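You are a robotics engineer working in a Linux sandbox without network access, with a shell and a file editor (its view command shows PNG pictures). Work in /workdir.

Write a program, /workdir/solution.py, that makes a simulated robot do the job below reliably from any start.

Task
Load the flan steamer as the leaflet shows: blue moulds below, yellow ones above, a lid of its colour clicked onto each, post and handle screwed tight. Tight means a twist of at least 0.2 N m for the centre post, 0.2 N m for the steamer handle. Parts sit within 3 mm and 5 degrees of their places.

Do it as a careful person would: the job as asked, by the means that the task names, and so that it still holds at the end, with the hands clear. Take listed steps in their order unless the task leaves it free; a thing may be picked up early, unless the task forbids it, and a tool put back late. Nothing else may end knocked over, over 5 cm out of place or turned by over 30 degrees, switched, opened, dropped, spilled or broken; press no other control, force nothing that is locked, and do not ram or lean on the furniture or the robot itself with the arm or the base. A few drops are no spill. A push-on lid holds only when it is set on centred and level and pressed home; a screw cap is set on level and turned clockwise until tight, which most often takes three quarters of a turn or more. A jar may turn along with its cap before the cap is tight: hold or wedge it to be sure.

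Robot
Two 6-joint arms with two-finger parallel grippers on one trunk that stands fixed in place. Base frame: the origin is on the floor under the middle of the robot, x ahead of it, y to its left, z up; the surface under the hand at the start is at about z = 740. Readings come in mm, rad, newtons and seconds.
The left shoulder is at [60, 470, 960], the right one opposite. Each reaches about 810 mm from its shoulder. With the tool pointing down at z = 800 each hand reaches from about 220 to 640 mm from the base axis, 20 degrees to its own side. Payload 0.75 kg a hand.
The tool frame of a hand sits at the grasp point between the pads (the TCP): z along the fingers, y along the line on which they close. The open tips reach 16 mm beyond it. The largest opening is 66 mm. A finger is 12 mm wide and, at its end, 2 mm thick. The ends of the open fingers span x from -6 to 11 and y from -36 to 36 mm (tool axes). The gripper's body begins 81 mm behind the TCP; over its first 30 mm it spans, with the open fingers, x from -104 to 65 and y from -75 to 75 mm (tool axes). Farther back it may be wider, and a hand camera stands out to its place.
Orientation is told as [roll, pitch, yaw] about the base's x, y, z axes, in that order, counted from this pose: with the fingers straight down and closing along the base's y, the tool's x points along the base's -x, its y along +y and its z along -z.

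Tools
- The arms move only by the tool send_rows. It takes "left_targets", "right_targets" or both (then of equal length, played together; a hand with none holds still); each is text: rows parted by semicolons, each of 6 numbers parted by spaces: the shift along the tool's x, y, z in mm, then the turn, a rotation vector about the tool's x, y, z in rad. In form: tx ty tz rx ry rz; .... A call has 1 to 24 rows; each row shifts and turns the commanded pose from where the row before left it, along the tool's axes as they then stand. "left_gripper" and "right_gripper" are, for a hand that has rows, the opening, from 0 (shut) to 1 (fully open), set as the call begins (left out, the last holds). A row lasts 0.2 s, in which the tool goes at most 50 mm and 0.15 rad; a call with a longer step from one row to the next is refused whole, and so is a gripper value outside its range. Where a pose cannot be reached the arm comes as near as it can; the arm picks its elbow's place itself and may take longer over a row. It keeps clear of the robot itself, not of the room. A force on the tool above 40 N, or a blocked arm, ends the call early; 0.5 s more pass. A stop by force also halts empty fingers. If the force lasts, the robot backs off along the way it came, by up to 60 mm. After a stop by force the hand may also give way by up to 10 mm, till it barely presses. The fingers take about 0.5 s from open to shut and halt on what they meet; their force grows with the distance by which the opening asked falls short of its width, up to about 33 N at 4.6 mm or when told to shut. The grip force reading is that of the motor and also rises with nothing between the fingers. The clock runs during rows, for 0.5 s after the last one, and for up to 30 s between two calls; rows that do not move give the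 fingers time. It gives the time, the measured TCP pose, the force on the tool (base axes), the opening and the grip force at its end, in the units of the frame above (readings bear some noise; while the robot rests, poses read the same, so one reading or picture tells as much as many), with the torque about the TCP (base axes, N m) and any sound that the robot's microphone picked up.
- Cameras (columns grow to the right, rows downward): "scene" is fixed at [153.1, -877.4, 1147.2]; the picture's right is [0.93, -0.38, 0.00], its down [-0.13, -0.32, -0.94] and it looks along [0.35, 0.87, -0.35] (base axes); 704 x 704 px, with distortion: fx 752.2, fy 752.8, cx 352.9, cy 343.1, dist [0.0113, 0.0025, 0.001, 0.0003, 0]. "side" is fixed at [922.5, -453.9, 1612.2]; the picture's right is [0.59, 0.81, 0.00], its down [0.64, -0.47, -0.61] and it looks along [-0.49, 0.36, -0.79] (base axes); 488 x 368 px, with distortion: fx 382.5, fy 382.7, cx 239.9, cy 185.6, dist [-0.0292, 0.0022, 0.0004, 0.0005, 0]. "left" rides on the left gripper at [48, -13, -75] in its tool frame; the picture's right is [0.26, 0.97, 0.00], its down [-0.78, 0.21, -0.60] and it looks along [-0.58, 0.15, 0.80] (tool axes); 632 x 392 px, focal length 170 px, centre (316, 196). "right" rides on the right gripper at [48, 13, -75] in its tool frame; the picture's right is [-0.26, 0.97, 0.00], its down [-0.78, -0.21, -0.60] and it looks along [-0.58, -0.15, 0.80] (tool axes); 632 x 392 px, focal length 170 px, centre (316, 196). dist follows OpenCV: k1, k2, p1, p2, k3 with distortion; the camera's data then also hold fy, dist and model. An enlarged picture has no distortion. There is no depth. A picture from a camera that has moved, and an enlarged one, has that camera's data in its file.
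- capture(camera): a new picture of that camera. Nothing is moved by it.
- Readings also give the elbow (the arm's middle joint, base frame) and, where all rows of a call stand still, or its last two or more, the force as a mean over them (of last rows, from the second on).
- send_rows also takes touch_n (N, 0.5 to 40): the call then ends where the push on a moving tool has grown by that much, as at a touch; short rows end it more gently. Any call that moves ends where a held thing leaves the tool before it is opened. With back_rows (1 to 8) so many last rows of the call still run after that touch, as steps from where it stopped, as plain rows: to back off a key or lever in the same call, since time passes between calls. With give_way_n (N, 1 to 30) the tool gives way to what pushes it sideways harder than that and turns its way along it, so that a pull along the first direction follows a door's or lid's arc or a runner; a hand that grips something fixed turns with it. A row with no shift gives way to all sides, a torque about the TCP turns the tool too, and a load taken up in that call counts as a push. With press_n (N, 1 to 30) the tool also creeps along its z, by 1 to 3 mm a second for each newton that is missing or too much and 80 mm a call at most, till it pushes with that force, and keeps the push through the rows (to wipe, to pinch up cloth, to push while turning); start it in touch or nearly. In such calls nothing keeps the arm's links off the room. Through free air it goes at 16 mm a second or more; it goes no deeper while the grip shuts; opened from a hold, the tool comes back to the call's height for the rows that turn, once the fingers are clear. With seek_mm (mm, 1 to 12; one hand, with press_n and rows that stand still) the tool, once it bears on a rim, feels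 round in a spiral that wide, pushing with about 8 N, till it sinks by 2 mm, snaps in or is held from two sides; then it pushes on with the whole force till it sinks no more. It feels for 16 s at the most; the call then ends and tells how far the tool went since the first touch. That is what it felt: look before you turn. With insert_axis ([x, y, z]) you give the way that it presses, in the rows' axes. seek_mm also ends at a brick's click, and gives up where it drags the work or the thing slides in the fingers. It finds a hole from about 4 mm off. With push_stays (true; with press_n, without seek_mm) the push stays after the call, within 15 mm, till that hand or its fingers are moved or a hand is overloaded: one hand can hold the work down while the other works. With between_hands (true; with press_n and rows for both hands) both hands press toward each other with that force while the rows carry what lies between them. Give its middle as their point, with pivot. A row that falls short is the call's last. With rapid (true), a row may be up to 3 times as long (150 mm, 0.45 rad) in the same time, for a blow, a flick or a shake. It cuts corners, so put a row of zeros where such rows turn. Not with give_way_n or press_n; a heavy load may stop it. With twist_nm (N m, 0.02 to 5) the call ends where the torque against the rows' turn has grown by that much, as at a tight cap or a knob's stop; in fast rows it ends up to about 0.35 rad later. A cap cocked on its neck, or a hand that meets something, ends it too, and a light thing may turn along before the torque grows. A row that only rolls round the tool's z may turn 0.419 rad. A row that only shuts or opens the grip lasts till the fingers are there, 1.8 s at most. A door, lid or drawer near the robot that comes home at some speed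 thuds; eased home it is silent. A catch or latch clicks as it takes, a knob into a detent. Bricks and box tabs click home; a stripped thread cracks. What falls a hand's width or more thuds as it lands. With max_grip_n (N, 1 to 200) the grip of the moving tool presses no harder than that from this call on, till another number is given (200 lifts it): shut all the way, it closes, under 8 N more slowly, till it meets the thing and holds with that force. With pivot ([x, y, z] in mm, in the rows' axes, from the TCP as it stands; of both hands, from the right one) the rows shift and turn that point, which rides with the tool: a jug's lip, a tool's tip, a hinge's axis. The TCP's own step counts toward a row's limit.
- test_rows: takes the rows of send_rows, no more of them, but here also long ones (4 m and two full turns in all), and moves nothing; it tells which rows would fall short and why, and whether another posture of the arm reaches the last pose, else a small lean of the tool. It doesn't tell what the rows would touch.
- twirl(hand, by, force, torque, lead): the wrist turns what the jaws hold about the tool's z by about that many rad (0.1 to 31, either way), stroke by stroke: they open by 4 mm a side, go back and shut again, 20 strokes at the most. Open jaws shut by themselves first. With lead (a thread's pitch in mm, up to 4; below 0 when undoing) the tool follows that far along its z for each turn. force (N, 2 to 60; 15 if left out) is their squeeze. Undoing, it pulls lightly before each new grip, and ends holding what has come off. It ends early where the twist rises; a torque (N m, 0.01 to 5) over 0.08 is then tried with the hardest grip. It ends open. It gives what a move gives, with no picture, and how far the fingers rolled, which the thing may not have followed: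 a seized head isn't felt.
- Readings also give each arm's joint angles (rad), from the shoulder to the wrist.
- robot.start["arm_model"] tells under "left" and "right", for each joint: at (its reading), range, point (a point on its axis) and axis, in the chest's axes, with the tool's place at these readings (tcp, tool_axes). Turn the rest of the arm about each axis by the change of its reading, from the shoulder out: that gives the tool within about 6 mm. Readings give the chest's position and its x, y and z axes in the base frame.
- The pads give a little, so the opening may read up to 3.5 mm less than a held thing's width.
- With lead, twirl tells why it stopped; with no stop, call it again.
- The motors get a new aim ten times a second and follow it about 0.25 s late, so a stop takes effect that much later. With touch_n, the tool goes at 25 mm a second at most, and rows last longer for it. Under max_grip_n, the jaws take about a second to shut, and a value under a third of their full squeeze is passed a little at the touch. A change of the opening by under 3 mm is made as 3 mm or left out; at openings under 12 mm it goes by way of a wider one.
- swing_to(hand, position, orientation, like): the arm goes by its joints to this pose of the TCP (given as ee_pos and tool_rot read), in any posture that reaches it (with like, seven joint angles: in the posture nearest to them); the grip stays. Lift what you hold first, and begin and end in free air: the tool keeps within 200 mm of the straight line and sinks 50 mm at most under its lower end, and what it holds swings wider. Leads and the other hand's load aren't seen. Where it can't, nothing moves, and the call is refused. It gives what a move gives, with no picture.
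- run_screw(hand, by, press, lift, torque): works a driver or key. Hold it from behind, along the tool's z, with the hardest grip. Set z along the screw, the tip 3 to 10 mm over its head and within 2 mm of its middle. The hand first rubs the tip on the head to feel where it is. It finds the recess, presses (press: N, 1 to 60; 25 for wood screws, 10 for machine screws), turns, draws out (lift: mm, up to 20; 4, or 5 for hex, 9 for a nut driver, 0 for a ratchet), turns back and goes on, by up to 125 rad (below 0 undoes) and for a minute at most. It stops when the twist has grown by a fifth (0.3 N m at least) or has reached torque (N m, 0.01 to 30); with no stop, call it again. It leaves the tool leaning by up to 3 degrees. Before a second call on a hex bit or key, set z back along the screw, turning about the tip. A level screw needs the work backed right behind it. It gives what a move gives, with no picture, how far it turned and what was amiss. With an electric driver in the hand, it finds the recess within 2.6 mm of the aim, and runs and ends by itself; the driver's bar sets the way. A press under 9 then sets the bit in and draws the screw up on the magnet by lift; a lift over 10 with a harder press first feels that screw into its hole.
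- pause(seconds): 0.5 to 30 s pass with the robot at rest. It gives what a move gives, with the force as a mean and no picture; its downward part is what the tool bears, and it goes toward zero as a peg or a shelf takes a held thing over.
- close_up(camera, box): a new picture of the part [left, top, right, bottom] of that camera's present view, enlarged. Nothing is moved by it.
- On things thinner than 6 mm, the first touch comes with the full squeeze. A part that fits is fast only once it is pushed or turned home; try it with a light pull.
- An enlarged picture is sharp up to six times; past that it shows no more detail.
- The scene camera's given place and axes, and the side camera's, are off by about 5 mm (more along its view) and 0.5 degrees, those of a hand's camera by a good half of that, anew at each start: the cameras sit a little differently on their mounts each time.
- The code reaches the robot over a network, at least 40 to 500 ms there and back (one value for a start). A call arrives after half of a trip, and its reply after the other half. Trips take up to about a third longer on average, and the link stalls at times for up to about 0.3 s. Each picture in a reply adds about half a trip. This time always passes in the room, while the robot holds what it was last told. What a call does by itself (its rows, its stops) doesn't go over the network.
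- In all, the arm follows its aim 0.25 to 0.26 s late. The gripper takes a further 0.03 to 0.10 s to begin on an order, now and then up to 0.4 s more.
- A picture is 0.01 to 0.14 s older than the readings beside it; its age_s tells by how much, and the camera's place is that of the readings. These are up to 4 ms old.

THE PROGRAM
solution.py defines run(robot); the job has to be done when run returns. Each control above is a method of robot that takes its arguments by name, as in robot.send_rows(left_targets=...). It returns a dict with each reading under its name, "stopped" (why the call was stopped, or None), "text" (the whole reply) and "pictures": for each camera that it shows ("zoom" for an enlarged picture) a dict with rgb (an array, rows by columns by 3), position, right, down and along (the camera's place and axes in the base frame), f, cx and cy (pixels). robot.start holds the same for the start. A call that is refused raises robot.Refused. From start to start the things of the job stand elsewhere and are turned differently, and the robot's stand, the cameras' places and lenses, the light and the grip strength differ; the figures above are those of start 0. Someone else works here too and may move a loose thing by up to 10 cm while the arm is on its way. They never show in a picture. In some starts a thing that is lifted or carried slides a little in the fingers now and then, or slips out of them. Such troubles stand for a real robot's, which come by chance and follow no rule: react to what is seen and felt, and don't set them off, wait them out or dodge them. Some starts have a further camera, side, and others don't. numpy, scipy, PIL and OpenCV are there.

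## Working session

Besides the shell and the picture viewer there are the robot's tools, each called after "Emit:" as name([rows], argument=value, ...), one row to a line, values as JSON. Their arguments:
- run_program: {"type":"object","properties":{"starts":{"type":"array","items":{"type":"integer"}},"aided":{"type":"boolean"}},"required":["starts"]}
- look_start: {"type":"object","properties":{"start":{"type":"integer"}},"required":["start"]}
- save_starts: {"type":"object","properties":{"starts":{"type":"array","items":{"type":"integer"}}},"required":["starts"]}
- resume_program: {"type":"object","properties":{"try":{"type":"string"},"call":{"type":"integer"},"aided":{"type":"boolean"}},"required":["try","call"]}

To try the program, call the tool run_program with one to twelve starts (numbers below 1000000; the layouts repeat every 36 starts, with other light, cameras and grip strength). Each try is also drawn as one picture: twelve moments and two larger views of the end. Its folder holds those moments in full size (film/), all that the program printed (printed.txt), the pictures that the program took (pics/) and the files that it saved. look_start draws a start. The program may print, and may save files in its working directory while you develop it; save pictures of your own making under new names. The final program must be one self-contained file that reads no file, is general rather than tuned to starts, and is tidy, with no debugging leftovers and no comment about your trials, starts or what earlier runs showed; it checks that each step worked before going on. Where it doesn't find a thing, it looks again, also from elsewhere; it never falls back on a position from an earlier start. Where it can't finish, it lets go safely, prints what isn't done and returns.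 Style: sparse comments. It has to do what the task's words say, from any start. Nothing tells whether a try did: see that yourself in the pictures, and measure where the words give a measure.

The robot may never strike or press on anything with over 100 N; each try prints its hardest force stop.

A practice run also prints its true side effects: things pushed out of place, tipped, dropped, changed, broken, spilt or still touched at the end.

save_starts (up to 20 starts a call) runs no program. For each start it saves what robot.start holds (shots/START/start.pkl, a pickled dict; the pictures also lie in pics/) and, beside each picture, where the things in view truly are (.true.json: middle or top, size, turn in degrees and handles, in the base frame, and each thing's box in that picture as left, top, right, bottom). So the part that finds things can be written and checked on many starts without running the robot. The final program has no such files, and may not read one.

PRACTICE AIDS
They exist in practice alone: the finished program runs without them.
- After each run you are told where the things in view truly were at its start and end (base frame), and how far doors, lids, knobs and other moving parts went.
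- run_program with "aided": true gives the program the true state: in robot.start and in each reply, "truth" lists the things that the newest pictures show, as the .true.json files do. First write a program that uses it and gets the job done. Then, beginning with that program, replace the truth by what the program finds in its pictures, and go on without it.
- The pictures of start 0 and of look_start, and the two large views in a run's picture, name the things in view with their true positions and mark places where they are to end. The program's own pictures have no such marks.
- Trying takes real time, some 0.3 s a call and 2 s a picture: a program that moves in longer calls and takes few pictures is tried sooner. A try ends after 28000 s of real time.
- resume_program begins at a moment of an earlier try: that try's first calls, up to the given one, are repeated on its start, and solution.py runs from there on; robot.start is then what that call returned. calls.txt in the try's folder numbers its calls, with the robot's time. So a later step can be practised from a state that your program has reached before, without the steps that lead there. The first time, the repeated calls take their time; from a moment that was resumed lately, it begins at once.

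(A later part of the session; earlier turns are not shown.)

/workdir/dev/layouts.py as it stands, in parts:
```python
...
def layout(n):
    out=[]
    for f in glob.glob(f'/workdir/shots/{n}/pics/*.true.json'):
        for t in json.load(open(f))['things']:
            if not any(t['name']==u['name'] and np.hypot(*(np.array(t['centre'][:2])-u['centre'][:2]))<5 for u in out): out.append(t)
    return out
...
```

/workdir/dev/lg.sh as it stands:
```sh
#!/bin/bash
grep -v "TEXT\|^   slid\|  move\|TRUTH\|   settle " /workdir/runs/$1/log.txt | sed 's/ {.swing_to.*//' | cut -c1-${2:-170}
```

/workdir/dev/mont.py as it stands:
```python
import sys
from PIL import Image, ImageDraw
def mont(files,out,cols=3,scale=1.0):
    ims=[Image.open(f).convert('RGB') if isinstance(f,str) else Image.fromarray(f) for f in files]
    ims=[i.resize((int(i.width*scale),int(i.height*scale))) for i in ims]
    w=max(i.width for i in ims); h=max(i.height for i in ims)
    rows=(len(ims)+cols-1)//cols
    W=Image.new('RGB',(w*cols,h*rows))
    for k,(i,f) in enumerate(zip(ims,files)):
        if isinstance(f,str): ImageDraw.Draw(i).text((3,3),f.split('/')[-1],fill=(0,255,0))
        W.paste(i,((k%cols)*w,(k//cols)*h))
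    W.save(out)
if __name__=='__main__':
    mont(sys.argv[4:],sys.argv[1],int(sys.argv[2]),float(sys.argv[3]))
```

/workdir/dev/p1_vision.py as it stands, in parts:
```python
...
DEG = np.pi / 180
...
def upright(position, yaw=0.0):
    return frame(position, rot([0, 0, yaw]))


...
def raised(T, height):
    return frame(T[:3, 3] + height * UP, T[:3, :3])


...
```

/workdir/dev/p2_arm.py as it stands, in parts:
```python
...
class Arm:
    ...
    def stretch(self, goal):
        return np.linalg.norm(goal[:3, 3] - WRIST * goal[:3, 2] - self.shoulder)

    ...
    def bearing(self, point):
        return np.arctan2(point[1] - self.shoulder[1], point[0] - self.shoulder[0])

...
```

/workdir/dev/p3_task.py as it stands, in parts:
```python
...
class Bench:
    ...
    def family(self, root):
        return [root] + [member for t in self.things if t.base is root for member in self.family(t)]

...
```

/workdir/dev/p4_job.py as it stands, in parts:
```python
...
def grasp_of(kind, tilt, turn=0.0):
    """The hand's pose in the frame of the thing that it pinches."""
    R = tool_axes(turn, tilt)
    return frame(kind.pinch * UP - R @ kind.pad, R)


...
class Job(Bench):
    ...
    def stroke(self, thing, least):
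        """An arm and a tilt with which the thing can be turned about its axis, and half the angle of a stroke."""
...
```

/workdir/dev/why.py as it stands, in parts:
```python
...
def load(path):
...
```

```bash
cd /workdir/dev; ls ../runs | tail -30; ls ../runs/029*25* | head -30; cat why.py dry.py layouts.py
```

```text
025_start19
025_start2
026_start42
026_start46
026_start48
026_start49
026_start51
026_start52
026_start54
026_start55
027_start73
027_start74
027_start76
027_start78
027_start82
027_start85
027_start87
027_start88
029_start121
029_start20
029_start21
029_start22
029_start23
029_start24
029_start25
029_start46
029_start49
029_start54
029_start76
029_start78
calls.txt
film
film.png
fits.pkl
log.txt
pics
printed.txt
records.pkl
solution.py
state47.pkl
state76.pkl
state81.pkl
state85.pkl
state89.pkl
v001.jpg
v002.jpg
v003.jpg
v004.jpg
v005.jpg
v006.jpg
v007.jpg
v008.jpg
v009.jpg
v010.jpg
v011.jpg
v012.jpg
v013.jpg
v014.jpg
v015.jpg
v016.jpg
import sys,pickle,base64,zlib,collections
for f in ('p1_vision.py','p2_arm.py','p3_task.py','p4_job.py'): exec(open(f).read())
src=open('hooks.py').read().replace('LOG = open("log.txt", "w")','LOG=sys.stdout')
exec(src); log=record=show=mark=lambda *a,**k:None
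def load(path):
    global STATE
    STATE=base64.b64encode(zlib.compress(open(path,'rb').read()))
    class Rb:
        start={}; Refused=KeyError
        def pause(s,**k): return {}
    take=Arm.take; Arm.take=lambda s,r:None
    job=restore(Rb()); Arm.take=take
    return job
def why(job,thing,tilts):
    pose=thing.level()
    for arm in job.arms:
        for tilt in tilts:
            c=[]
            for turn in TURNS:
                hand=pose@upright((0,0,0),turn)@grasp_of(thing.kind,tilt*DEG)
                if abs(hand[2,1])>=0.22 or hand[2,2]>=-0.5: continue
                kind,there=thing.kind,Thing(thing.kind,pose); others=job.around(hand[:3,3],thing,within=420)
                fingers=apply(hand,hand_cloud(kind.gape)[len(HAND_BODY):]); body=np.r_[apply(hand,HAND_BODY),arm.forearm(hand)]
                c.append((round(arm.stretch(hand)),round(headroom(body,pillars([*others,there]),6)),round(headroom(fingers,pillars(others),2)),int(arm.allows(arm.posture(hand),1)),int((body@[1,0,-0.4]+0.4*TABLE<max(pose[0,3]+20,650)).all()),round(wrap(azimuth_of(hand)-arm.bearing(thing.at))/DEG),round(np.degrees(np.arccos(-hand[2,2])))))
            if c: print(arm.name,tilt,'(stretch,body,fingers,joints,room,az,off-vertical)',*c[::2][:4])
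if __name__=='__main__':
    job=load(sys.argv[1]); t=[t for t in job.things if t.base is None and t.floor is None and t.kind is not STAND_KIND][0]
    print(t.kind.name,t.at,t.pose[:3,2]*100); why(job,t,[30,45,60,75,90,105,120,135,-30,-45,-60,-75,-90,-105,-120])
import sys,pickle,time
for f in ('p1_vision.py','p2_arm.py','p3_task.py','p4_job.py'): exec(open(f).read())
from layouts import layout
log=record=show=mark=lambda *a,**k:None
class R: pass
def make(n):
    r=R(); r.start=pickle.load(open(f'../shots/{n}/start.pkl','rb')); job=Job(r); cnt={'flan mould':0,'flan lid':0}
    for t in layout(n):
        c=t['centre']; k={'steamer pan':PAN_KIND,'flan rack':RACK_KIND,'centre post':POST_KIND}.get(t['name'])
        if k is None:
            cnt[t['name']]+=1; k=(MOULD_KINDS if 'mould' in t['name'] else LID_KINDS)[['blue','yellow'][cnt[t['name']]%2]]
        z=STAND_TOP if k is POST_KIND else TABLE
        job.things.append(Thing(k,upright((c[0],c[1],z),(t['yaw']+90)*DEG*(k is RACK_KIND)),z))
        if k is POST_KIND:
            h=np.array([c[0],c[1],z])+polar(81,t['yaw']*DEG); job.things+=[Thing(HANDLE_KIND,upright(h),z),Thing(STAND_KIND,upright([*h[:2],TABLE],t['yaw']*DEG+np.pi))]
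    pass
    return job
def dry(n):
    job=make(n); out=[]; st={}
    def pick(arm,thing,grasp,learn=True):
        thing.held,arm.load=inv(grasp),thing; st['t']=thing; thing.floor=None; st['hand']=thing.level()@grasp
        out.append('%s:%s%d/%d'%(thing.kind.name.split()[-1][:1].upper(),arm.name[0],round(np.arcsin(-grasp[2,0])/DEG),wrap(azimuth_of(st['hand'])-arm.bearing(thing.at))/DEG))
    def insert(arm,seat):
        t=arm.load; turn=job.posture(arm,t,seat.pose(),inv(t.held),seat.base)[1]; t.pose=seat.pose(turn); out[-1]+='>%d'%(wrap(azimuth_of(t.pose@inv(t.held))-arm.bearing(t.at))/DEG); arm.load=None; st['pose']=t.pose
    def aside(arm,seats):
        t=arm.load; t.pose=next(iter(seats)).pose(); t.floor=TABLE; arm.load=None; out[-1]+='>T(%d,%d)'%tuple(t.at[:2])
    def check(arm,t,seat): t.pose=st['pose']; job.adopt(t,seat)
    def align(r):
        r.aligned_with=len(job.family(r))
        if r.aligned_with>1: return
        a,t,h=job.stroke(r,0.5); r.pose=upright(r.at); out.append('[%s%d,%.1f]'%(a.name[0],t/DEG+.5,h))
    def tighten(s):
        s.pose=upright(apply(s.base.pose,HUB*UP)); a,t,h=job.stroke(s,0); s.tight=True; out.append('[%s%d,%.1f]'%(a.name[0],t/DEG+.5,h))
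    no=lambda *a,**k:None
    job.pick,job.insert,job.set_aside,job.check,job.align,job.tighten=pick,insert,aside,check,align,tighten
    job.tune=job.look_at_stud=job.let_go=no; job.click_on=lambda arm,seat: check(arm,st['t'],seat)
    t0=time.time()
    try:
        while job.to_do() and len(out)<40:
            w,step,sub=job.to_do(); step(sub)
    except Trouble as e: out.append('FAIL '+str(e))
    print(n,'%.0fs'%(time.time()-t0),*out,flush=True)
if __name__=='__main__':
    for n in sys.argv[1:]: dry(int(n))
import json,glob,numpy as np
def layout(n):
    out=[]
    for f in glob.glob(f'/workdir/shots/{n}/pics/*.true.json'):
        for t in json.load(open(f))['things']:
            if not any(t['name']==u['name'] and np.hypot(*(np.array(t['centre'][:2])-u['centre'][:2]))<5 for u in out): out.append(t)
    return out
if __name__=='__main__':
    for n in range(20):
        L=layout(n); g=lambda k:[t for t in L if t['name']==k]
        pan=g('steamer pan')[0]['centre']; p=g('centre post')[0]; y=np.radians(p['yaw']); h=np.array(p['centre'][:2])+81*np.array([np.cos(y),np.sin(y)])
        f=lambda c:'(%d,%d|%d %d)'%(c[0],c[1],np.hypot(c[0]-60,c[1]-470),np.hypot(c[0]-60,c[1]+470))
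        print(n,len(L),'pan',f(pan),'post',f(p['centre']),p['yaw'],'handle',f(h),'racks',*[f(t['centre']) for t in g('flan rack')], set(t['name'] for t in L)-{'steamer pan','flan rack','flan lid','flan mould','centre post'} or '')
```

```bash
cd /workdir/dev; ./lg.sh 029_start25 200 | tail -50; cat hooks.py
```

```text
THING yellow lid [559.5 481.9 739.5] yaw 0.1 flan lid [ 5.4 -5.8 -0.1]
THING blue lid [687.3 302.3 740. ] yaw 0.0 flan lid [11.4 -2.7  0.5]
THING rack [ 482.4 -215.1  740.9] yaw 60.9 flan rack [7.3 1.  0.9]
THING yellow mould [ 324.3 -147.3  740.2] yaw 0.0 flan mould [ 7.2 -0.4  0.7]
THING yellow mould [ 557.5 -353.5  739.7] yaw -4.9 flan mould [9.6 2.3 0.2]
THING blue lid [ 681.7 -263.5  741.2] yaw -6.2 flan lid [7.7 4.5 1.7]
THING blue mould [289.5 142.4 740. ] yaw -3.8 flan mould [ 2.4 -0.7  0.5]
THING yellow lid [ 596.8 -438.1  739.2] yaw -0.1 flan lid [ 8.7  3.9 -0.3]
THING blue lid [ 381.9 -387.8  736.2] yaw 0.0 flan lid [ 9.6  1.3 -3.3]
THING blue mould [ 470.2 -363.1  740.9] yaw -0.0 flan mould [ 6.  -0.   1.4]
MARK finding the parts call 47 t 63.8
MOUNT rack [ 482.4 -215.1  740.9] right tilt 15.0 [ 0.  0. 18.]
  v028 family pan | [448.   30.2 740.1] lean 0.1 yaw 1.6 sh 0.92 n 340
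  v029 family pan | [447.6  29.3 740. ] lean 0.1 yaw 1.6 sh 0.93 n 299
  v030 sight rack | [ 483.6 -218.   741.6] lean 0.2 yaw 60.4 sh 0.96 n 260
  v031 sight rack | [ 482.9 -218.2  741.1] lean 0.2 yaw 60.2 sh 0.95 n 287
gripped rack 21.0 33.3
  v032 held rack | [ 484.1 -216.6  764.3] lean 0.3 yaw 60.3 sh 0.96 n 257
  v033 held rack | [442.8  30.6 805.9] lean 0.1 yaw 81.8 sh 0.95 n 257
  v034 family pan | [447.7  29.3 740. ] lean 0.0 yaw 1.6 sh 0.00 n 4
   off [-4.8  1.3 47.9  0.1  0.1]
  v035 held rack | [446.4  33.5 794.4] lean 0.8 yaw 81.8 sh 0.95 n 256
   off [-1.2  4.1 36.4  0.5 -0.7]
  v036 held rack | [445.2  31.2 790.8] lean 0.2 yaw 81.8 sh 0.94 n 257
   off [-2.4  1.9 32.7  0.2  0. ]
  v037 held rack | [442.5  27.1 789.2] lean 1.3 yaw 81.8 sh 0.95 n 257
   off [-5.1 -2.2 31.1 -0.2  1.3]
  v038 held rack | [448.8  33.8 799.6] lean 0.9 yaw 81.8 sh 0.94 n 257
   off [ 1.1  4.4 41.6  0.4 -0.9]
   down 0 [-0.2 -0.4 22.8] [2.3, 3.7, 1.2]
  v039 held rack | [447.3  28.6 758.3] lean 0.2 yaw 81.6 sh 0.97 n 238
   off [-0.4 -0.7  0.3 -0.2  0.1]
  v040 check rack | [447.8  29.2 757.5] lean 0.1 yaw 81.7 sh 0.97 n 237
   placed [ 0.1 -0.2 -0.5  0.1  0.   0.1]
MARK setting a rack in its place call 76 t 106.8
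  v041 family rack | [444.   28.3 757.5] lean 0.3 yaw 82.5 sh 1.00 n 225
ALIGN 39.14 0
TROUBLE the left hand has no way to [445.  26. 832.]
MARK turning the rack call 81 t 119.9
  v042 family rack | [443.7  27.3 757.6] lean 0.6 yaw 82.5 sh 1.00 n 238
ALIGN 39.05 1
TROUBLE the left hand has no way to [445.  25. 832.]
MARK turning the rack call 85 t 125.2
  v043 family rack | [443.9  28.6 756.9] lean 0.5 yaw 82.6 sh 0.99 n 224
ALIGN 38.83 2
TROUBLE the left hand has no way to [445.  26. 832.]
MARK turning the rack call 89 t 130.3
  v044 family rack | [443.8  28.  757.2] lean 0.6 yaw 82.5 sh 1.00 n 240
ALIGN 38.95 3
TROUBLE the left hand has no way to [445.  26. 832.]


import pickle, time
from PIL import Image
np.set_printoptions(linewidth=220, suppress=True, precision=1)
LOG = open("log.txt", "w")
COUNT = [0]


def log(*a, level=1):
    print(*[round(float(v), 2) if isinstance(v, (float, np.floating)) else v for v in a], file=LOG, flush=True)


def show(name, *fits):
    COUNT[0] += 1
    im = None
    for f in fits:
        im = overlay(f, None, im)
    cv2.putText(im, "%d %s " % (COUNT[0], name) + " ".join("%.2f/%d" % (f.share, f.count) for f in fits), (4, im.shape[0] - 6), 0, 0.5, (255, 255, 0))
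    Image.fromarray(im).save("v%03d.jpg" % COUNT[0], quality=88)
    log("  v%03d" % COUNT[0], name, *["| %s lean %.1f yaw %.1f sh %.2f n %d" % (f.pose[:3, 3], lean_of(f.pose) / DEG, yaw_of(f.pose) / DEG, f.share, f.count) for f in fits])


FITS = []
_view_init, _fit_init, _show = View.__init__, Fit.__init__, show
def _vi(self, picture, pose, hidden=()):
    _view_init(self, picture, pose, hidden); self.src = (list(picture["position"]), picture["f"], picture["cx"], picture["cy"]); self.hidden = hidden
def _fi(self, view, pose, parts, others=(), *a, **k):
    self.args = (pose, a, k, view.pose); _fit_init(self, view, pose, parts, others, *a, **k)
View.__init__, Fit.__init__ = _vi, _fi
def show(name, f):
    _show(name, f)
    nm = lambda L: [([k.name for k in ALL_KINDS() if k.shape is s][0], p) for s, p in L]
    with open("fits.pkl", "ab") as o:
        pickle.dump(dict(n=COUNT[0], name=name, src=f.view.src, hidden=f.view.hidden, args=f.args, parts=nm(f.parts), others=nm(f.others), pose=f.pose, share=f.share), o)


def snap(robot, name, centre, size=160, camera="scene"):
    p = robot.start["pictures"][camera]
    d = np.array(centre) - p["position"]
    z = d @ p["along"]
    u, v, h = p["cx"] + p["f"] * (d @ p["right"]) / z, p["cy"] + p["f"] * (d @ p["down"]) / z, p["f"] * size / z / 2
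    r = robot.close_up(camera=camera, box=[int(u - h), int(v - h), int(u - h) + int(2 * h), int(v - h) + int(2 * h)])
    COUNT[0] += 1
    im = r["pictures"]["zoom"]["rgb"].copy()
    cv2.putText(im, "%d %s" % (COUNT[0], name), (4, 16), 0, 0.6, (255, 255, 0))
    Image.fromarray(im).save("s%03d.jpg" % COUNT[0], quality=88)
    return r


RECORDS = []


def record(arm, r):
    extra = [l for l in r["text"].split("\n") if not l.startswith(("left_", "right_", "time", "chest", "left joints", "right joints", "truth"))]
    if extra and hasattr(arm, "aim"):
        log("  TEXT", r["time"], extra, [k for k in r if not k.startswith(("left", "right", "time", "chest")) and k not in ("text", "stopped", "pictures", "truth")])
    if hasattr(arm, "aim"):
        RECORDS.append((arm.name, r["time"], arm.q, arm.aim.copy(), arm.jacobian(arm.q, arm.fk(arm.q)[:3, 3]), r[arm.name + "_wrist_force"], r[arm.name + "_ft_torque"]))
        pickle.dump(RECORDS, open("records.pkl", "wb"))


class Counted:
    def __init__(self, robot, calls=0):
        self.inner, self.start, self.Refused, self.calls, self.spent = robot, robot.start, robot.Refused, calls, {}
        self.seen = []

    def __getattr__(self, name):
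        def call(**kw):
            t = time.time()
            r = getattr(self.inner, name)(**kw)
            self.calls += 1
            if r.get("truth") and r.get("pictures"): self.seen = r["truth"]
            s = self.spent.setdefault(name, [0, 0]); s[0] += 1; s[1] += round(time.time() - t, 2)
            return r
        return call


def plain(x, seen):
    """Object graph -> picklable data that names its classes."""
    if isinstance(x, Kind):
        return ("kind", x.name)
    if isinstance(x, Shape):
        return ("shape", [k.name for k in ALL_KINDS() if k.shape is x][0])
    if isinstance(x, Counted):
        return ("robot",)
    if type(x).__name__ in ("Job", "Bench", "Arm", "Thing", "Seat"):
        if id(x) not in seen:
            seen[id(x)] = None
            seen[id(x)] = (type(x).__name__, {k: plain(v, seen) for k, v in vars(x).items() if k != "reply"})
        return ("obj", id(x))
    if isinstance(x, (list, tuple)):
        return ("seq", [plain(v, seen) for v in x])
    if isinstance(x, dict):
        return ("dict", [(plain(k, seen), plain(v, seen)) for k, v in x.items()])
    return ("val", x)


def ALL_KINDS():
    return [v for v in globals().values() if isinstance(v, Kind)] + [*MOULD_KINDS.values(), *LID_KINDS.values()]


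def mark(job, name):
    seen = {}
    root = plain(job, seen)
    start = dict(job.robot.start); start["pictures"] = {k: dict(v, rgb=v["rgb"].shape) for k, v in start["pictures"].items()}
    pickle.dump((root, seen, start, job.robot.calls, COUNT[0]), open("state%d.pkl" % job.robot.calls, "wb"))
    log("MARK", name, "call", job.robot.calls, "t", job.left.reply["time"] if job.left.reply["time"] > job.right.reply["time"] else job.right.reply["time"], {k: (v[0], round(v[1])) for k, v in job.robot.spent.items()})


def restore(robot):
    import base64, zlib
    root, seen, start, calls, COUNT[0] = pickle.loads(zlib.decompress(base64.b64decode(STATE)))
    start["pictures"] = {k: dict(v, rgb=np.zeros(v["rgb"], np.uint8)) for k, v in start["pictures"].items()}
    robot = Counted(robot, calls); robot.start = start
    made = {i: object.__new__(globals()[c]) for i, (c, _) in seen.items()}
    def build(x):
        t = x[0]
        if t in ("kind", "shape"):
            k = [k for k in ALL_KINDS() if k.name == x[1]][0]
            return k if t == "kind" else k.shape
        return robot if t == "robot" else made[x[1]] if t == "obj" else [build(v) for v in x[1]] if t == "seq" else {build(k): build(v) for k, v in x[1]} if t == "dict" else x[1]
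    for i, (c, d) in seen.items():
        vars(made[i]).update({k: build(v) for k, v in d.items()})
    job = build(root)
    r = robot.pause(seconds=0.5)
    for a in job.arms:
        a.take(r)
    return job
```

Emit:
save_starts(starts=[20,21,22,23,24,25])

```text
shots/20: start.pkl, pics/000_scene.true.json, pics/000_right.true.json, pics/000_left.true.json, pics/000_side.true.json
shots/21: start.pkl, pics/000_scene.true.json, pics/000_right.true.json, pics/000_left.true.json, pics/000_side.true.json
shots/22: start.pkl, pics/000_scene.true.json, pics/000_right.true.json, pics/000_left.true.json, pics/000_side.true.json
shots/23: start.pkl, pics/000_scene.true.json, pics/000_right.true.json, pics/000_left.true.json, pics/000_side.true.json
shots/24: start.pkl, pics/000_scene.true.json, pics/000_right.true.json, pics/000_left.true.json, pics/000_side.true.json
shots/25: start.pkl, pics/000_scene.true.json, pics/000_right.true.json, pics/000_left.true.json, pics/000_side.true.json
```

```bash
cd /workdir/dev; python - <<'E'
from layouts import *
for n in range(26):
    L=layout(n); g=lambda k:[t for t in L if t['name']==k]
    pan=g('steamer pan')[0]; p=g('centre post')
    print(n,len(L),pan['centre'][:2],pan['yaw'],[t['centre'][:2] for t in p],[t['centre'][:2] for t in g('flan rack')])
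E
python - <<'E'
import os; os.chdir('/workdir/dev')
exec(open('why.py').read().split("if __name__")[0])
job=load('../runs/029_start25/state76.pkl')
rack=job.family(job.pan)[1]
print(rack.at,[a.shoulder for a in job.arms])
for arm in job.arms:
  for tilt in (0,5,10,15,20,25,30,35):
    print(arm.name,tilt,[round(arm.stretch(raised(upright(rack.at)@grasp_of(rack.kind,tilt*DEG,arm.bearing(rack.at)+s),h))) for h in (0,54) for s in (0,0.5,1,1.4)])
print(job.stroke(rack,0.5))
E
```

```text
0 16 [440.0, 80.0] -90.0 [[626.0, 94.0]] [[510.0, 324.0], [512.0, -170.0]]
1 16 [440.0, 180.0] -90.0 [[606.0, 244.0]] [[522.0, 440.0], [503.0, -54.0]]
2 16 [440.0, 80.0] -90.0 [[594.0, 104.0]] [[533.0, 325.0], [540.0, -144.0]]
3 16 [440.0, 130.0] -90.0 [[634.0, 149.0]] [[506.0, 356.0], [568.0, -124.0]]
4 16 [440.0, 180.0] -90.0 [[605.0, 208.0]] [[489.0, 399.0], [478.0, -68.0]]
5 16 [440.0, 80.0] -90.0 [[597.0, 97.0]] [[566.0, 322.0], [553.0, -180.0]]
6 16 [440.0, 80.0] -90.0 [[583.0, 97.0]] [[495.0, 319.0], [578.0, -163.0]]
7 16 [440.0, 80.0] -90.0 [[591.0, 135.0]] [[544.0, 306.0], [507.0, -202.0]]
8 16 [440.0, 80.0] -90.0 [[585.0, 106.0]] [[558.0, 359.0], [478.0, -170.0]]
9 16 [490.0, 30.0] -90.0 [[666.0, 100.0]] [[556.0, 279.0], [544.0, -230.0]]
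10 16 [440.0, 180.0] -90.0 [[600.0, 219.0]] [[483.0, 426.0], [531.0, -68.0]]
11 16 [440.0, 80.0] -90.0 [[602.0, 78.0]] [[552.0, 390.0], [513.0, -186.0]]
12 16 [440.0, 80.0] -90.0 [[614.0, 114.0]] [[581.0, 307.0], [647.0, -141.0]]
13 16 [440.0, 80.0] -90.0 [[642.0, 139.0]] [[495.0, 319.0], [588.0, -193.0]]
14 16 [440.0, 80.0] -90.0 [[606.0, 166.0]] [[521.0, 318.0], [505.0, -160.0]]
15 16 [440.0, 80.0] -90.0 [[607.0, 91.0]] [[489.0, 362.0], [501.0, -157.0]]
16 16 [440.0, 80.0] -90.0 [[595.0, 98.0]] [[518.0, 318.0], [580.0, -135.0]]
17 16 [440.0, 80.0] -90.0 [[584.0, 135.0]] [[512.0, 317.0], [551.0, -159.0]]
18 16 [440.0, 80.0] -90.0 [[591.0, 139.0]] [[467.0, 293.0], [486.0, -168.0]]
19 16 [440.0, 130.0] -90.0 [[591.0, 167.0]] [[520.0, 373.0], [569.0, -113.0]]
20 16 [440.0, 80.0] -90.0 [[630.0, 145.0]] [[512.0, 324.0], [555.0, -150.0]]
21 16 [440.0, 80.0] -90.0 [[611.0, 89.0]] [[513.0, 317.0], [502.0, -150.0]]
22 16 [440.0, 80.0] -90.0 [[593.0, 95.0]] [[535.0, 324.0], [496.0, -160.0]]
23 16 [440.0, 180.0] -90.0 [[624.0, 208.0]] [[557.0, 413.0], [541.0, -53.0]]
24 16 [440.0, 80.0] -90.0 [[594.0, 126.0]] [[504.0, 332.0], [509.0, -157.0]]
25 16 [440.0, 30.0] -90.0 [[588.0, 143.0]] [[514.0, 305.0], [475.0, -216.0]]
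[447.7  29.3 758. ] [array([ 59.9, 470. , 960. ]), array([  58.3, -471.2,  960. ])]
left 0 [590, 590, 589, 588, 594, 594, 593, 592]
left 5 [572, 574, 579, 585, 576, 578, 583, 589]
left 10 [554, 558, 570, 582, 558, 562, 574, 587]
left 15 [536, 543, 561, 581, 540, 547, 565, 584]
left 20 [518, 528, 553, 579, 522, 531, 556, 583]
left 25 [501, 513, 545, 579, 504, 516, 548, 581]
left 30 [485, 500, 539, 578, 487, 502, 541, 580]
left 35 [470, 488, 533, 579, 471, 489, 534, 580]
right 0 [637, 637, 636, 635, 641, 641, 640, 639]
right 5 [619, 621, 626, 632, 623, 625, 630, 636]
right 10 [601, 605, 617, 630, 605, 609, 621, 633]
right 15 [583, 590, 608, 628, 587, 593, 612, 631]
right 20 [565, 575, 600, 626, 569, 578, 603, 629]
right 25 [549, 561, 592, 625, 551, 563, 595, 628]
right 30 [532, 547, 585, 625, 534, 549, 587, 627]
right 35 [517, 534, 579, 625, 518, 536, 581, 626]
(<__main__.Arm object at 0x7f9e8d919e80>, np.float64(0.0), 2.75)
```

```bash
cd /workdir/dev; ls -d ../runs/*start9 ../runs/*start45 ../runs/*start81 ../runs/*start117 2>/dev/null; for r in ../runs/*start9 ../runs/*start45 ../runs/*start81; do tail -1 $r/printed.txt; done; ./lg.sh 029_start23 190 | grep -B14 -A6 "TROUBLE"
```

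```text
../runs/018_start9
../runs/022_start9
../runs/023_start9
missing []
stopped
The steamer is loaded. t 1223.9 calls 749
RELAY rack [524.3 -57.9 740. ] right [516.  -21.7 739.2] lean 0.0  tilt 20.0
  v030 sight rack | [524.4 -42.7 742.9] lean 0.4 yaw -31.3 sh 0.97 n 241
  v031 sight rack | [525.9 -41.8 742. ] lean 0.2 yaw -31.5 sh 0.97 n 276
gripped rack 20.7 31.6
  v032 held rack | [524.9 -41.9 759.6] lean 0.3 yaw -31.3 sh 0.98 n 218
  v033 held rack | [514.7 -21.  792. ] lean 0.2 yaw -34.8 sh 0.96 n 232
   touch 7 4.54 [-0.3, 0.2, 0.7]
   touch 1 1.44 [-8.3, -8.4, 2.1]
   touch -4 0.92 [0.7, 2.1, 7.5]
MARK setting a rack in its place call 78 t 72.5
MOUNT rack [517.  -19.6 740.1] left tilt 25.0 [ 0.  0. 18.]
  v034 family pan | [442.4 178.2 739.9] lean 0.8 yaw 1.0 sh 0.81 n 322
  v035 family pan | [442.8 178.  740.4] lean 0.3 yaw 2.5 sh 0.82 n 276
  v036 sight rack | [535.  -34.7 742.4] lean 0.3 yaw -39.4 sh 0.93 n 216
TROUBLE the left hand can't reach [534. -34. 786.]
MARK setting a rack in its place call 89 t 89.2
MOUNT rack [535.  -34.7 742.4] left tilt 35.0 [ 0.  0. 18.]
  v037 family pan | [446.2 178.8 737.2] lean 2.2 yaw 2.9 sh 0.71 n 285
  v038 family pan | [443.4 177.9 740.3] lean 0.3 yaw 4.0 sh 0.90 n 272
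  v039 sight rack | [534.6 -33.4 741.7] lean 0.4 yaw -38.2 sh 0.99 n 198
  v040 sight rack | [534.4 -33.1 740.3] lean 0.3 yaw -38.1 sh 0.90 n 221
--
MARK setting a blue lid in its place call 221 t 225.8
RELAY blue lid [ 283.8 -276.9  741. ] right [408.  -81.2 740. ] lean 0.0  tilt 5.0
  v115 sight blue lid | [ 289.4 -278.2  740. ] lean 0.5 yaw -0.3 sh 0.92 n 144
  v116 sight blue lid | [ 290.5 -278.2  740.1] lean 0.7 yaw -0.3 sh 0.88 n 184
gripped blue lid 14.8 32.1
  v117 held blue lid | [ 292.6 -276.7  766.4] lean 0.7 yaw -0.1 sh 0.88 n 130
  v118 held blue lid | [408.2 -83.4 794.8] lean 0.2 yaw 9.5 sh 0.96 n 128
   touch 7 4.28 [-1.6, -1.8, 2.1]
   touch 1 1.28 [-4.4, -5.1, 1.6]
   touch -4 -0.07 [0.2, -0.3, 11.9]
MARK setting a blue lid in its place call 238 t 245.3
MOUNT blue lid [410.4 -80.2 739.9] left tilt 20.0 [ 0.   0.  40.3]
  v119 sight blue lid | [424.6 -90.5 741.1] lean 0.3 yaw 9.9 sh 0.96 n 143
  v120 sight blue lid | [425.1 -90.2 741.6] lean 0.3 yaw 9.9 sh 0.94 n 200
TROUBLE the left hand can't reach [425. -90. 772.]
MARK setting a blue lid in its place call 247 t 259.6
MOUNT blue lid [425.3 -90.2 741.3] left tilt 25.0 [ 0.   0.  40.3]
  v121 sight blue lid | [425.3 -90.4 741.8] lean 0.2 yaw 9.7 sh 0.94 n 161
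  v122 sight blue lid | [425.1 -90.2 740.9] lean 0.3 yaw 9.7 sh 0.96 n 201
gripped blue lid 15.2 32.5
  v123 held blue lid | [425.2 -92.1 764.9] lean 1.0 yaw 9.8 sh 0.88 n 128
--
   off [-3.5  0.8 19.1  1.7  1.3]
  v239 held yellow mould | [496.5 180.1 863.4] lean 3.4 yaw -25.1 sh 0.97 n 198
  v240 family rack | [445.2 180.8 846.6] lean 3.5 yaw -0.5 sh 0.94 n 267
   off [-0.4 -0.3 10.6  1.5  0. ]
   down 0 [-0.6 -0.4 -1.7] [1.1, -0.3, 1.5]
  v241 held yellow mould | [496.3 180.  851.1] lean 3.2 yaw -25.2 sh 0.94 n 186
  v242 family rack | [444.2 181.2 845.7] lean 2.3 yaw -0.4 sh 0.91 n 281
   off [ 0.2 -0.8  0.3  1.1 -0.9]
  v243 family rack | [444.8 181.  845.6] lean 1.0 yaw -0.4 sh 0.93 n 264
  v244 check yellow mould | [496.6 179.9 847.9] lean 0.1 yaw -25.2 sh 0.89 n 240
   placed [-0.3 -0.7  0.1  0.3 -0.9 -0. ]
MARK setting a yellow mould in its place call 490 t 536.6
RELAY yellow lid [ 408.6 -270.3  737.1] right [ 372.  -128.7  740. ] lean 0.0  tilt 15.0
  v245 sight yellow lid | [ 443.4 -277.2  733.9] lean 0.1 yaw 2.7 sh 0.07 n 128
TROUBLE the yellow lid is not where it was
  v246 found yellow lid 0.86 | [ 469.3 -307.7  741. ] lean 1.4 yaw 0.2 sh 0.91 n 120
MARK setting a yellow lid in its place call 499 t 549.7
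RELAY yellow lid [ 469.7 -307.8  741.1] right [ 396.  -128.7  740. ] lean 0.0  tilt 15.0
  v247 sight yellow lid | [ 470.9 -310.3  742. ] lean 0.6 yaw 0.1 sh 0.91 n 158
  v248 sight yellow lid | [ 471.  -310.6  741.3] lean 0.1 yaw 0.2 sh 0.95 n 192
gripped yellow lid 14.8 32.0
  v249 held yellow lid | [ 472.7 -308.6  766.2] lean 0.2 yaw -0.0 sh 1.00 n 127
  v250 held yellow lid | [ 397.4 -128.4  794.3] lean 0.5 yaw 25.5 sh 0.98 n 127
   touch 7 6.24 [-0.2, -0.2, 2.8]
   touch 1 2.59 [-3.7, -3.5, 1.7]
   touch -4 -0.1 [1.4, 0.2, 6.4]
MARK setting a yellow lid in its place call 516 t 569.6
MOUNT yellow lid [ 398.4 -126.9  739.9] left tilt 30.0 [ 0.   0.  40.3]
  v251 sight yellow lid | [ 413.  -138.   740.9] lean 0.2 yaw 25.8 sh 1.00 n 148
TROUBLE the left hand can't reach [ 412. -136.  789.]
MARK setting a yellow lid in its place call 523 t 583.3
MOUNT yellow lid [ 413.  -137.9  740.8] left tilt 35.0 [ 0.   0.  40.3]
  v252 sight yellow lid | [ 413.  -137.8  741.2] lean 0.3 yaw 25.9 sh 0.99 n 171
  v253 sight yellow lid | [ 412.5 -137.1  740.2] lean 0.1 yaw 25.8 sh 0.96 n 198
gripped yellow lid 14.8 31.9
  v254 held yellow lid | [ 413.2 -136.5  763.7] lean 1.3 yaw 25.7 sh 0.91 n 138tail: cannot open '../runs/*start45/printed.txt' for reading: No such file or directory
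tail: cannot open '../runs/*start81/printed.txt' for reading: No such file or directory
```

```bash
cd /workdir/dev; ./lg.sh 029_start49 190 | grep -B42 -A3 "TROUBLE" | head -130
```

```text
  v033 held rack | [452.6  73.  757.8] lean 0.9 yaw 33.6 sh 0.79 n 133
   off [ 0.9  0.7 -0.5 -0.7  0.6]
  v034 check rack | [451.1  73.  758. ] lean 0.2 yaw 34.4 sh 0.83 n 224
   placed [-0.6  0.6 -0.3 -0.1  0.1  0.7]
MARK setting a rack in its place call 89 t 89.6
  v035 family rack | [447.6  90.1 759.6] lean 0.2 yaw 36.0 sh 1.00 n 217
ALIGN -35.57 0
  v036 family rack | [448.5  89.8 759.9] lean 0.3 yaw 35.9 sh 1.00 n 218
  v037 family rack | [448.2  90.  760. ] lean 0.2 yaw 35.9 sh 1.00 n 259
gripped rack 20.9 32.5
  v038 family rack | [448.7  89.6 759.4] lean 0.2 yaw 0.7 sh 1.00 n 262
   left to turn -0.32
MARK turning the rack call 102 t 108.8
  v039 family rack | [448.1  89.2 758.7] lean 0.5 yaw 0.6 sh 1.00 n 231
ALIGN 0.18 1
MARK turning the rack call 104 t 110.8
MOUNT blue mould [ 449.3 -388.8  741.2] right tilt 15.0 [-26. -45.   3.]
  v040 sight blue mould | [ 451.9 -387.3  739.4] lean 0.2 yaw -5.2 sh 0.86 n 215
  v041 sight blue mould | [ 451.6 -386.5  739.7] lean 0.2 yaw -5.1 sh 0.92 n 340
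  v042 sight blue mould | [ 451.6 -387.6  739.1] lean 0.2 yaw -5.1 sh 0.90 n 335
  v043 sight blue mould | [ 452.  -387.   739.5] lean 0.1 yaw -5.1 sh 0.92 n 341
gripped blue mould 55.0 32.9
  v044 held blue mould | [ 453.1 -388.   764.2] lean 0.2 yaw -5.0 sh 0.89 n 275
  v045 held blue mould | [417.6  37.9 774.7] lean 1.9 yaw 40.9 sh 0.84 n 172
  v046 family rack | [452.   72.6 759.2] lean 0.1 yaw -1.1 sh 0.86 n 188
   off [-7.6  9.9 12.5 -1.3  1.4]
  v047 held blue mould | [425.1  25.  769.3] lean 1.0 yaw 36.3 sh 0.81 n 217
  v048 family rack | [452.6  72.6 758.9] lean 0.0 yaw -1.1 sh 0.82 n 247
   off [-0.6 -3.   7.4  0.3 -0.9]
  v049 held blue mould | [425.3  27.3 769.7] lean 0.9 yaw 38.6 sh 0.85 n 214
  v050 family rack | [452.3  72.3 758.5] lean 0.1 yaw -1.1 sh 0.84 n 255
   off [-0.1 -0.4  8.1  0.8 -0.5]
   down 0 [ 1.2 -0.1  0.2] [-7.8, -10.5, 2.7]
  v051 held blue mould | [426.   26.7 762.4] lean 1.0 yaw 38.9 sh 0.89 n 213
  v052 family rack | [453.   72.6 759.1] lean 0.1 yaw -1.0 sh 0.89 n 197
   off [-0.3 -1.3  0.4 -0.7  0.8]
  v053 family rack | [452.4  72.5 758.5] lean 0.1 yaw -1.0 sh 0.98 n 175
  v054 check blue mould | [426.2  27.6 761.2] lean 0.1 yaw 38.9 sh 0.86 n 247
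   placed [ 0.6 -0.3 -0.3  0.1  0.   0. ]
MARK setting a blue mould in its place call 129 t 135.9
MOUNT blue mould [500.4 605.3 740.6] left tilt 15.0 [52.  0.  3.]
  v055 sight blue mould | [501.9 636.  732.9] lean 0.1 yaw -1.6 sh 0.06 n 202
TROUBLE the blue mould is not where it was
  v056 found blue mould 0.01 | [510.5 585.8 740.8] lean 0.4 yaw 0.0 sh 0.10 n 170
  v057 found blue mould -0.02 | [515.  585.2 739.2] lean 0.1 yaw 0.0 sh 0.07 n 171
  v058 found blue mould 0.07 | [526.1 601.3 740. ] lean 0.1 yaw -0.0 sh 0.07 n 171
--
   off [ 1.7  0.7 10.1 -0.5 -0.3]
   down 0 [-0.2  1.1  0.6] [-0.5, 0.0, 4.0]
  v114 held blue lid | [426.2  29.  802.6] lean 0.8 yaw 43.6 sh 0.93 n 95
  v115 family rack | [452.3  73.1 758.8] lean 0.1 yaw -0.9 sh 0.82 n 261
   off [0.2 0.3 0.4 0.7 0.2]
   press 8 [-1.9 -2.5 -1.8] [-1.6, -1.8, 8.0] False
   press 15 [-3.1 -4.7 -3.7] [2.1, 3.0, 16.3] False
   press 21 [-4.9 -7.1 -4.7] [6.1, 6.4, 24.4] True
MARK setting a blue lid in its place call 227 t 252.9
RELAY blue lid [ 354.6 -353.8  737.3] right [300.  -69.3 740. ] lean 0.0  tilt 10.0
  v116 sight blue lid | [ 354.8 -352.7  739.5] lean 0.4 yaw 0.1 sh 0.98 n 147
  v117 sight blue lid | [ 354.2 -352.   740.9] lean 0.1 yaw 0.0 sh 0.83 n 194
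gripped blue lid 15.0 33.0
  v118 held blue lid | [ 355.2 -353.9  767.5] lean 1.1 yaw -0.1 sh 0.87 n 127
  v119 held blue lid | [299.  -69.4 792.6] lean 0.2 yaw 39.9 sh 0.99 n 126
   touch 7 6.98 [0.3, 0.9, 1.5]
   touch 1 1.1 [-1.6, -1.5, 5.7]
   touch -4 1.12 [-3.7, -6.8, 14.5]
MARK setting a blue lid in its place call 244 t 272.9
MOUNT blue lid [298.9 -69.6 741.1] left tilt 15.0 [ 0.   0.  40.3]
  v120 sight blue lid | [302.  -58.3 742. ] lean 0.6 yaw 40.5 sh 0.95 n 159
  v121 sight blue lid | [301.2 -57.7 742.3] lean 0.1 yaw 40.4 sh 0.87 n 197
gripped blue lid 14.8 33.3
  v122 held blue lid | [300.5 -57.3 767. ] lean 0.2 yaw 40.5 sh 0.92 n 132
  v123 held blue lid | [426.6 117.9 819.9] lean 0.8 yaw 59.9 sh 0.92 n 107
  v124 family rack | [447.3  90.7 758.3] lean 0.1 yaw 0.7 sh 0.74 n 329
  v125 settled | [447.4  90.6 758.3] lean 0.1 yaw 0.8 sh 0.85 n 294
   off [  6.6 -16.   18.4   0.7   0.6]
  v126 held blue lid | [419.9 133.3 808.7] lean 0.4 yaw 61.5 sh 0.88 n 103
  v127 family rack | [446.6  90.4 758.6] lean 0.2 yaw 0.7 sh 0.73 n 209
   off [ 0.5 -0.5  6.9 -0.2 -0.1]
   down 0 [ 2.4 -1.8  1.9] [-0.3, -0.1, 4.4]
   down 0 [-0.4  2.3  0.6] [5.7, -5.7, -1.9]
  v128 held blue lid | [418.6 136.  802.6] lean 0.5 yaw 61.6 sh 0.87 n 108
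  v129 family rack | [446.6  89.8 754.7] lean 2.3 yaw 0.0 sh 0.74 n 202
   off [-2.7  1.7  4.7  2.2 -0.4]
   down 1 [ 6.  -2.1  5.6] [0.8, 0.1, 8.9]
   down 2 [ 4.2 -0.4  6.6] [-0.3, 0.6, 10.6]
   down 3 [ 2.6 -0.4  5.3] [0.3, 0.3, 7.9]
   down 4 [ 2.  -2.1  5. ] [1.2, -0.5, 8.2]
   down 5 [ 3.  -5.3  5.5] [1.1, 0.2, 8.2]
   down 6 [ 3.7 -3.9  4.9] [-1.2, 0.6, 6.7]
TROUBLE the blue lid doesn't go into its place
  v130 held blue lid | [423.2 131.1 848.6] lean 4.7 yaw 59.2 sh 0.91 n 111
  v131 held blue lid | [324.5 225.9 796.9] lean 0.1 yaw 84.9 sh 0.95 n 130
   touch 7 8.54 [0.0, -1.6, 2.4]
--
  v140 family rack | [447.2  91.3 758.9] lean 0.3 yaw 0.2 sh 0.87 n 196
   off [ 0.1  0.8  6.7  0.1 -0.1]
   down 0 [ 2.3 -1.1  1.7] [2.0, -0.1, 3.9]
  v141 held blue lid | [501.5  91.8 803.8] lean 4.6 yaw -44.3 sh 0.95 n 111
  v142 family rack | [447.5  91.2 760.2] lean 1.8 yaw 0.0 sh 0.92 n 207
   off [-1.   0.3  1.9  1.9  2.3]
   press 8 [-1.5  1.5 -3.2] [0.2, 1.0, 7.5] False
   press 15 [-0.5  3.  -3.5] [6.2, -3.0, 15.8] False
   press 21 [-0.4  6.  -7.6] [10.6, -8.8, 21.0] True
MARK setting a blue lid in its place call 307 t 344.9
MOUNT blue lid [327.  226.  740.8] left tilt 10.0 [ 0.   0.  40.3]
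  v143 sight blue lid | [326.9 223.  741. ] lean 0.6 yaw 85.2 sh 0.99 n 147
  v144 sight blue lid | [327.4 223.4 740.2] lean 0.5 yaw 85.3 sh 0.87 n 193
gripped blue lid 14.8 33.0
  v145 held blue lid | [325.6 224.  764.9] lean 0.4 yaw 85.5 sh 0.95 n 126
  v146 held blue lid | [422.  136.3 826.4] lean 1.4 yaw 90.8 sh 0.89 n 98
  v147 family rack | [446.   91.  759.2] lean 1.1 yaw 1.3 sh 0.69 n 197
  v148 settled | [445.8  90.7 758.5] lean 0.8 yaw 1.4 sh 0.74 n 191
   off [ 2.7  3.2 24.   1.7  0.1]
  v149 held blue lid | [419.9 135.3 809.9] lean 1.2 yaw 92.6 sh 0.87 n 99
  v150 family rack | [445.9  90.1 758.8] lean 0.2 yaw 1.8 sh 0.66 n 175
   off [1.4 2.6 8.  1.3 0.6]
  v151 held blue lid | [419.5 134.5 811.8] lean 0.8 yaw 92.1 sh 0.89 n 97
  v152 family rack | [445.7  89.7 758.9] lean 0.0 yaw 1.6 sh 0.68 n 184
   off [ 1.1  2.3  9.7 -0.7  0.5]
  v153 held blue lid | [418.2 134.6 810.7] lean 0.2 yaw 92.1 sh 0.85 n 97
  v154 family rack | [445.2  89.7 758.9] lean 0.0 yaw 1.6 sh 0.69 n 177
   off [0.3 2.4 8.6 0.3 0.1]
  v155 held blue lid | [418.4 133.8 809.6] lean 0.3 yaw 92.0 sh 0.89 n 99
  v156 family rack | [445.7  90.5 758. ] lean 0.1 yaw 2.0 sh 0.66 n 172
   off [0.3 1.1 8.3 0.3 0. ]
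   down 0 [ 1.9 -0.6  0.9] [0.9, 0.6, 8.4]
  v157 held blue lid | [419.9 132.1 802.2] lean 0.1 yaw 93.1 sh 0.89 n 99
  v158 family rack | [445.9  88.7 751.8] lean 3.2 yaw 2.7 sh 0.65 n 177
  v159 settled | [445.9  88.2 750.9] lean 4.9 yaw 2.4 sh 0.71 n 175
   off [-0.3 -1.1  9.5  5.4  1. ]
```

```bash
cd /workdir/dev; R=../runs/029_start49; python mont.py /tmp/m.jpg 3 0.8 $R/v127.jpg $R/v128.jpg $R/v129.jpg $R/v156.jpg $R/v157.jpg $R/v159.jpg; ./lg.sh 029_start49 190 | grep -A60 "v159"; ./lg.sh 029_start76 190 | grep -B22 -A1 "TROUBLE the blue lid doesn"
```

```text
  v159 settled | [445.9  88.2 750.9] lean 4.9 yaw 2.4 sh 0.71 n 175
   off [-0.3 -1.1  9.5  5.4  1. ]
   down 1 [ 3.8 -4.3  9.2] [-5.0, 3.1, 15.5]
   down 2 [ 3.6 -4.1  8.9] [-2.4, 0.5, 15.2]
   down 3 [ 2.9 -2.   8.9] [-1.0, 1.4, 14.3]
   down 4 [ 2.9 -2.6  8.6] [-0.7, 1.8, 14.8]
   down 5 [ 2.1 -4.1  8.2] [-3.6, 4.5, 17.4]
   down 6 [ 4.1 -5.2  8.5] [-2.6, 1.9, 16.5]
TROUBLE the blue lid doesn't go into its place
  v160 held blue lid | [423.2 130.4 849.3] lean 2.3 yaw 92.8 sh 0.92 n 104
  v161 held blue lid | [325.2 229.1 793.4] lean 5.3 yaw 90.3 sh 0.95 n 132
   touch 7 6.88 [1.0, -1.3, 2.3]
   touch 1 0.89 [0.3, -1.4, 3.5]
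   touch -4 0.76 [-5.2, 4.3, 20.4]
MARK setting a blue lid in its place call 351 t 389.2
MOUNT blue lid [324.2 226.1 740.7] left tilt 10.0 [ 0.   0.  40.3]
  v162 sight blue lid | [325.4 227.5 740. ] lean 0.2 yaw 89.9 sh 1.00 n 149
  v163 sight blue lid | [325.2 228.7 740.6] lean 0.2 yaw 89.8 sh 0.88 n 188
gripped blue lid 14.8 32.7
  v164 held blue lid | [326.3 228.7 766.2] lean 0.5 yaw 89.5 sh 0.96 n 119
  v165 held blue lid | [421.9 133.2 816.3] lean 5.0 yaw 92.9 sh 0.91 n 104
  v166 family rack | [446.3  89.4 758.7] lean 0.3 yaw 1.1 sh 0.67 n 187
   off [ 2.3  1.1 14.2 -0.3  5.3]
  v167 held blue lid | [421.3 132.  811.6] lean 0.6 yaw 93.7 sh 0.92 n 105
  v168 family rack | [445.7  90.2 759.1] lean 0.5 yaw 1.1 sh 0.61 n 207
   off [ 2.3 -0.6  8.8  0.   0.1]
  v169 held blue lid | [421.7 132.4 812.6] lean 0.2 yaw 96.5 sh 0.93 n 102
  v170 family rack | [446.1  90.4 756. ] lean 4.2 yaw 1.3 sh 0.76 n 189
   off [-0.2  1.1 10.1  1.7 -4.4]
  v171 held blue lid | [421.9 131.1 812.4] lean 4.0 yaw 92.3 sh 0.82 n 98
  v172 family rack | [446.8  88.9 759.5] lean 0.2 yaw 1.2 sh 0.72 n 180
   off [ 1.9 -0.6  9.6  4.5  1.1]
  v173 held blue lid | [421.6 130.5 813.3] lean 2.8 yaw 91.4 sh 0.58 n 114
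  v174 family rack | [446.2  89.2 759. ] lean 0.2 yaw 1.3 sh 0.64 n 236
   off [ 2.4 -1.4 11.1 -3.   0.2]
   down 0 [ 0.7 -0.4  0.7] [-4.9, 5.7, 3.2]
  v175 held blue lid | [419.5 131.8 803.5] lean 0.4 yaw 92.6 sh 0.80 n 106
  v176 family rack | [446.2  88.9 759.2] lean 0.6 yaw 1.4 sh 0.97 n 137
   off [ 0.7 -0.1  1.5 -0.2  1. ]
   press 8 [-1.   2.  -1.9] [1.6, -1.9, 9.2] False
   press 15 [-2.   3.4 -4. ] [2.9, -2.8, 16.6] False
   press 21 [-3.7  4.5 -6.4] [0.4, 0.1, 19.5] True
MARK setting a blue lid in its place call 378 t 415.2
  v177 family rack | [447.7  88.9 757.2] lean 0.3 yaw 3.7 sh 0.93 n 504
  v178 settled | [447.7  89.  757.9] lean 0.4 yaw 3.7 sh 0.94 n 518
ALIGN -3.5 0
  v179 family rack | [447.   89.1 758.7] lean 0.2 yaw 3.7 sh 0.84 n 451
  v180 settled | [446.9  89.3 759. ] lean 0.0 yaw 3.6 sh 0.84 n 449
  v181 family rack | [446.9  90.  758.3] lean 0.2 yaw 3.5 sh 0.84 n 418
gripped blue lid 14.7 32.7
  v182 family rack | [447.2  89.9 758.4] lean 1.0 yaw 3.1 sh 0.78 n 318
  v183 settled | [447.2  89.9 758.8] lean 0.4 yaw 3.2 sh 0.84 n 311
   left to turn -3.17
  v184 family rack | [446.8  89.9 759. ] lean 1.3 yaw 2.8 sh 0.78 n 330
   left to turn -2.75
  v185 family rack | [447.2  90.3 758.5] lean 1.8 yaw 2.5 sh 0.75 n 331
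  v186 settled | [447.1  90.3 758.4] lean 1.6 yaw 2.7 sh 0.78 n 335
   left to turn -2.7
  v187 family rack | [447.3  90.1 758.2] lean 2.3 yaw 2.0 sh 0.74 n 350
   left to turn -2.02
MARK turning the rack call 396 t 432.8
MOUNT blue lid [585.7 595.  741.2] left tilt 15.0 [ 0.   0.  40.3]
  v135 sight blue lid | [588.4 595.5 744.7] lean 0.7 yaw -0.3 sh 0.98 n 144
  v136 sight blue lid | [587.7 595.5 743.3] lean 0.6 yaw -0.3 sh 0.95 n 194
gripped blue lid 14.7 32.7
  v137 held blue lid | [588.5 596.2 768.2] lean 1.0 yaw 0.1 sh 1.00 n 124
  v138 held blue lid | [404.2 217.5 825.5] lean 1.0 yaw -52.0 sh 0.91 n 107
  v139 family rack | [429.9 177.6 757.9] lean 0.1 yaw 120.8 sh 0.73 n 256
   off [ 1.8 -3.2 24.3 -0.1 -0.9]
  v140 held blue lid | [403.  220.8 811.1] lean 0.3 yaw -50.4 sh 0.92 n 90
  v141 family rack | [430.8 177.2 757.1] lean 0.3 yaw 121.0 sh 0.79 n 204
  v142 settled | [430.9 177.1 757. ] lean 0.3 yaw 121.0 sh 0.79 n 204
   off [ 0.   0.7 10.9 -0.1  0.2]
   down 0 [ 1.5 -1.2  1.5] [-0.3, -0.1, 6.3]
  v143 held blue lid | [404.4 219.  801.6] lean 0.2 yaw -50.2 sh 0.90 n 92
  v144 family rack | [430.6 175.4 755. ] lean 1.4 yaw 120.3 sh 0.82 n 211
   off [ 0.1 -0.5  3.5 -0.1 -1.4]
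   down 1 [ 4.  -1.8  4.5] [-3.0, 1.4, 11.2]
   down 2 [ 3.6 -0.3  3.9] [-1.3, 0.9, 9.6]
   down 3 [ 1.6 -0.4  3.3] [-1.2, 1.8, 10.0]
   down 4 [ 1.2 -2.3  4.4] [0.3, 1.9, 10.5]
   down 5 [ 1.6 -3.9  3.9] [-0.9, 2.3, 10.2]
   down 6 [ 2.6 -1.7  4.4] [-2.5, 2.9, 14.2]
TROUBLE the blue lid doesn't go into its place
  v145 held blue lid | [406.9 218.2 847.8] lean 3.7 yaw -52.2 sh 0.98 n 104
--
  v151 family rack | [430.5 175.8 758. ] lean 0.4 yaw 118.6 sh 0.77 n 201
   off [-0.5  1.  18.2 -2.  -0.8]
  v152 held blue lid | [405.4 220.1 810.9] lean 1.1 yaw -52.9 sh 0.93 n 97
  v153 family rack | [430.8 175.7 757.3] lean 0.2 yaw 119.5 sh 0.74 n 214
   off [ 1.3  0.6 10.4  0.   1.3]
  v154 held blue lid | [405.2 220.2 810.3] lean 0.6 yaw -51.6 sh 0.90 n 104
  v155 family rack | [430.7 175.5 757.2] lean 0.1 yaw 119.3 sh 0.77 n 212
   off [1.  0.8 9.9 0.5 0.4]
  v156 held blue lid | [404.1 219.1 810.2] lean 0.2 yaw -51.8 sh 0.94 n 95
  v157 family rack | [430.2 175.6 756.6] lean 0.0 yaw 119.2 sh 0.79 n 203
   off [ 0.1 -0.4 10.3 -0.2  0. ]
   down 0 [ 2.9 -2.1  2.7] [-1.8, 0.4, 7.9]
   down 0 [3.  1.2 1. ] [1.2, 1.4, 9.8]
  v158 held blue lid | [406.6 220.6 801.2] lean 0.9 yaw -51.4 sh 0.93 n 94
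  v159 family rack | [431.  174.7 756. ] lean 2.1 yaw 118.9 sh 0.78 n 209
   off [ 1.4  0.3  3.4  0.6 -1.9]
   down 1 [ 5.3 -1.2  4.4] [-1.7, 1.7, 11.6]
   down 2 [ 3.2 -0.3  3.4] [-0.3, 1.8, 9.9]
   down 3 [ 1.2 -0.2  3.3] [-3.0, 1.9, 10.5]
   down 4 [ 1.  -1.8  3.6] [-1.7, 1.7, 10.0]
   down 5 [ 2.8 -2.9  4.5] [-1.2, 1.1, 12.6]
   down 6 [ 5.  -4.   4.5] [-1.1, 0.9, 9.9]
TROUBLE the blue lid doesn't go into its place
  v160 held blue lid | [407.3 218.  848.2] lean 4.3 yaw -53.0 sh 0.96 n 103
```

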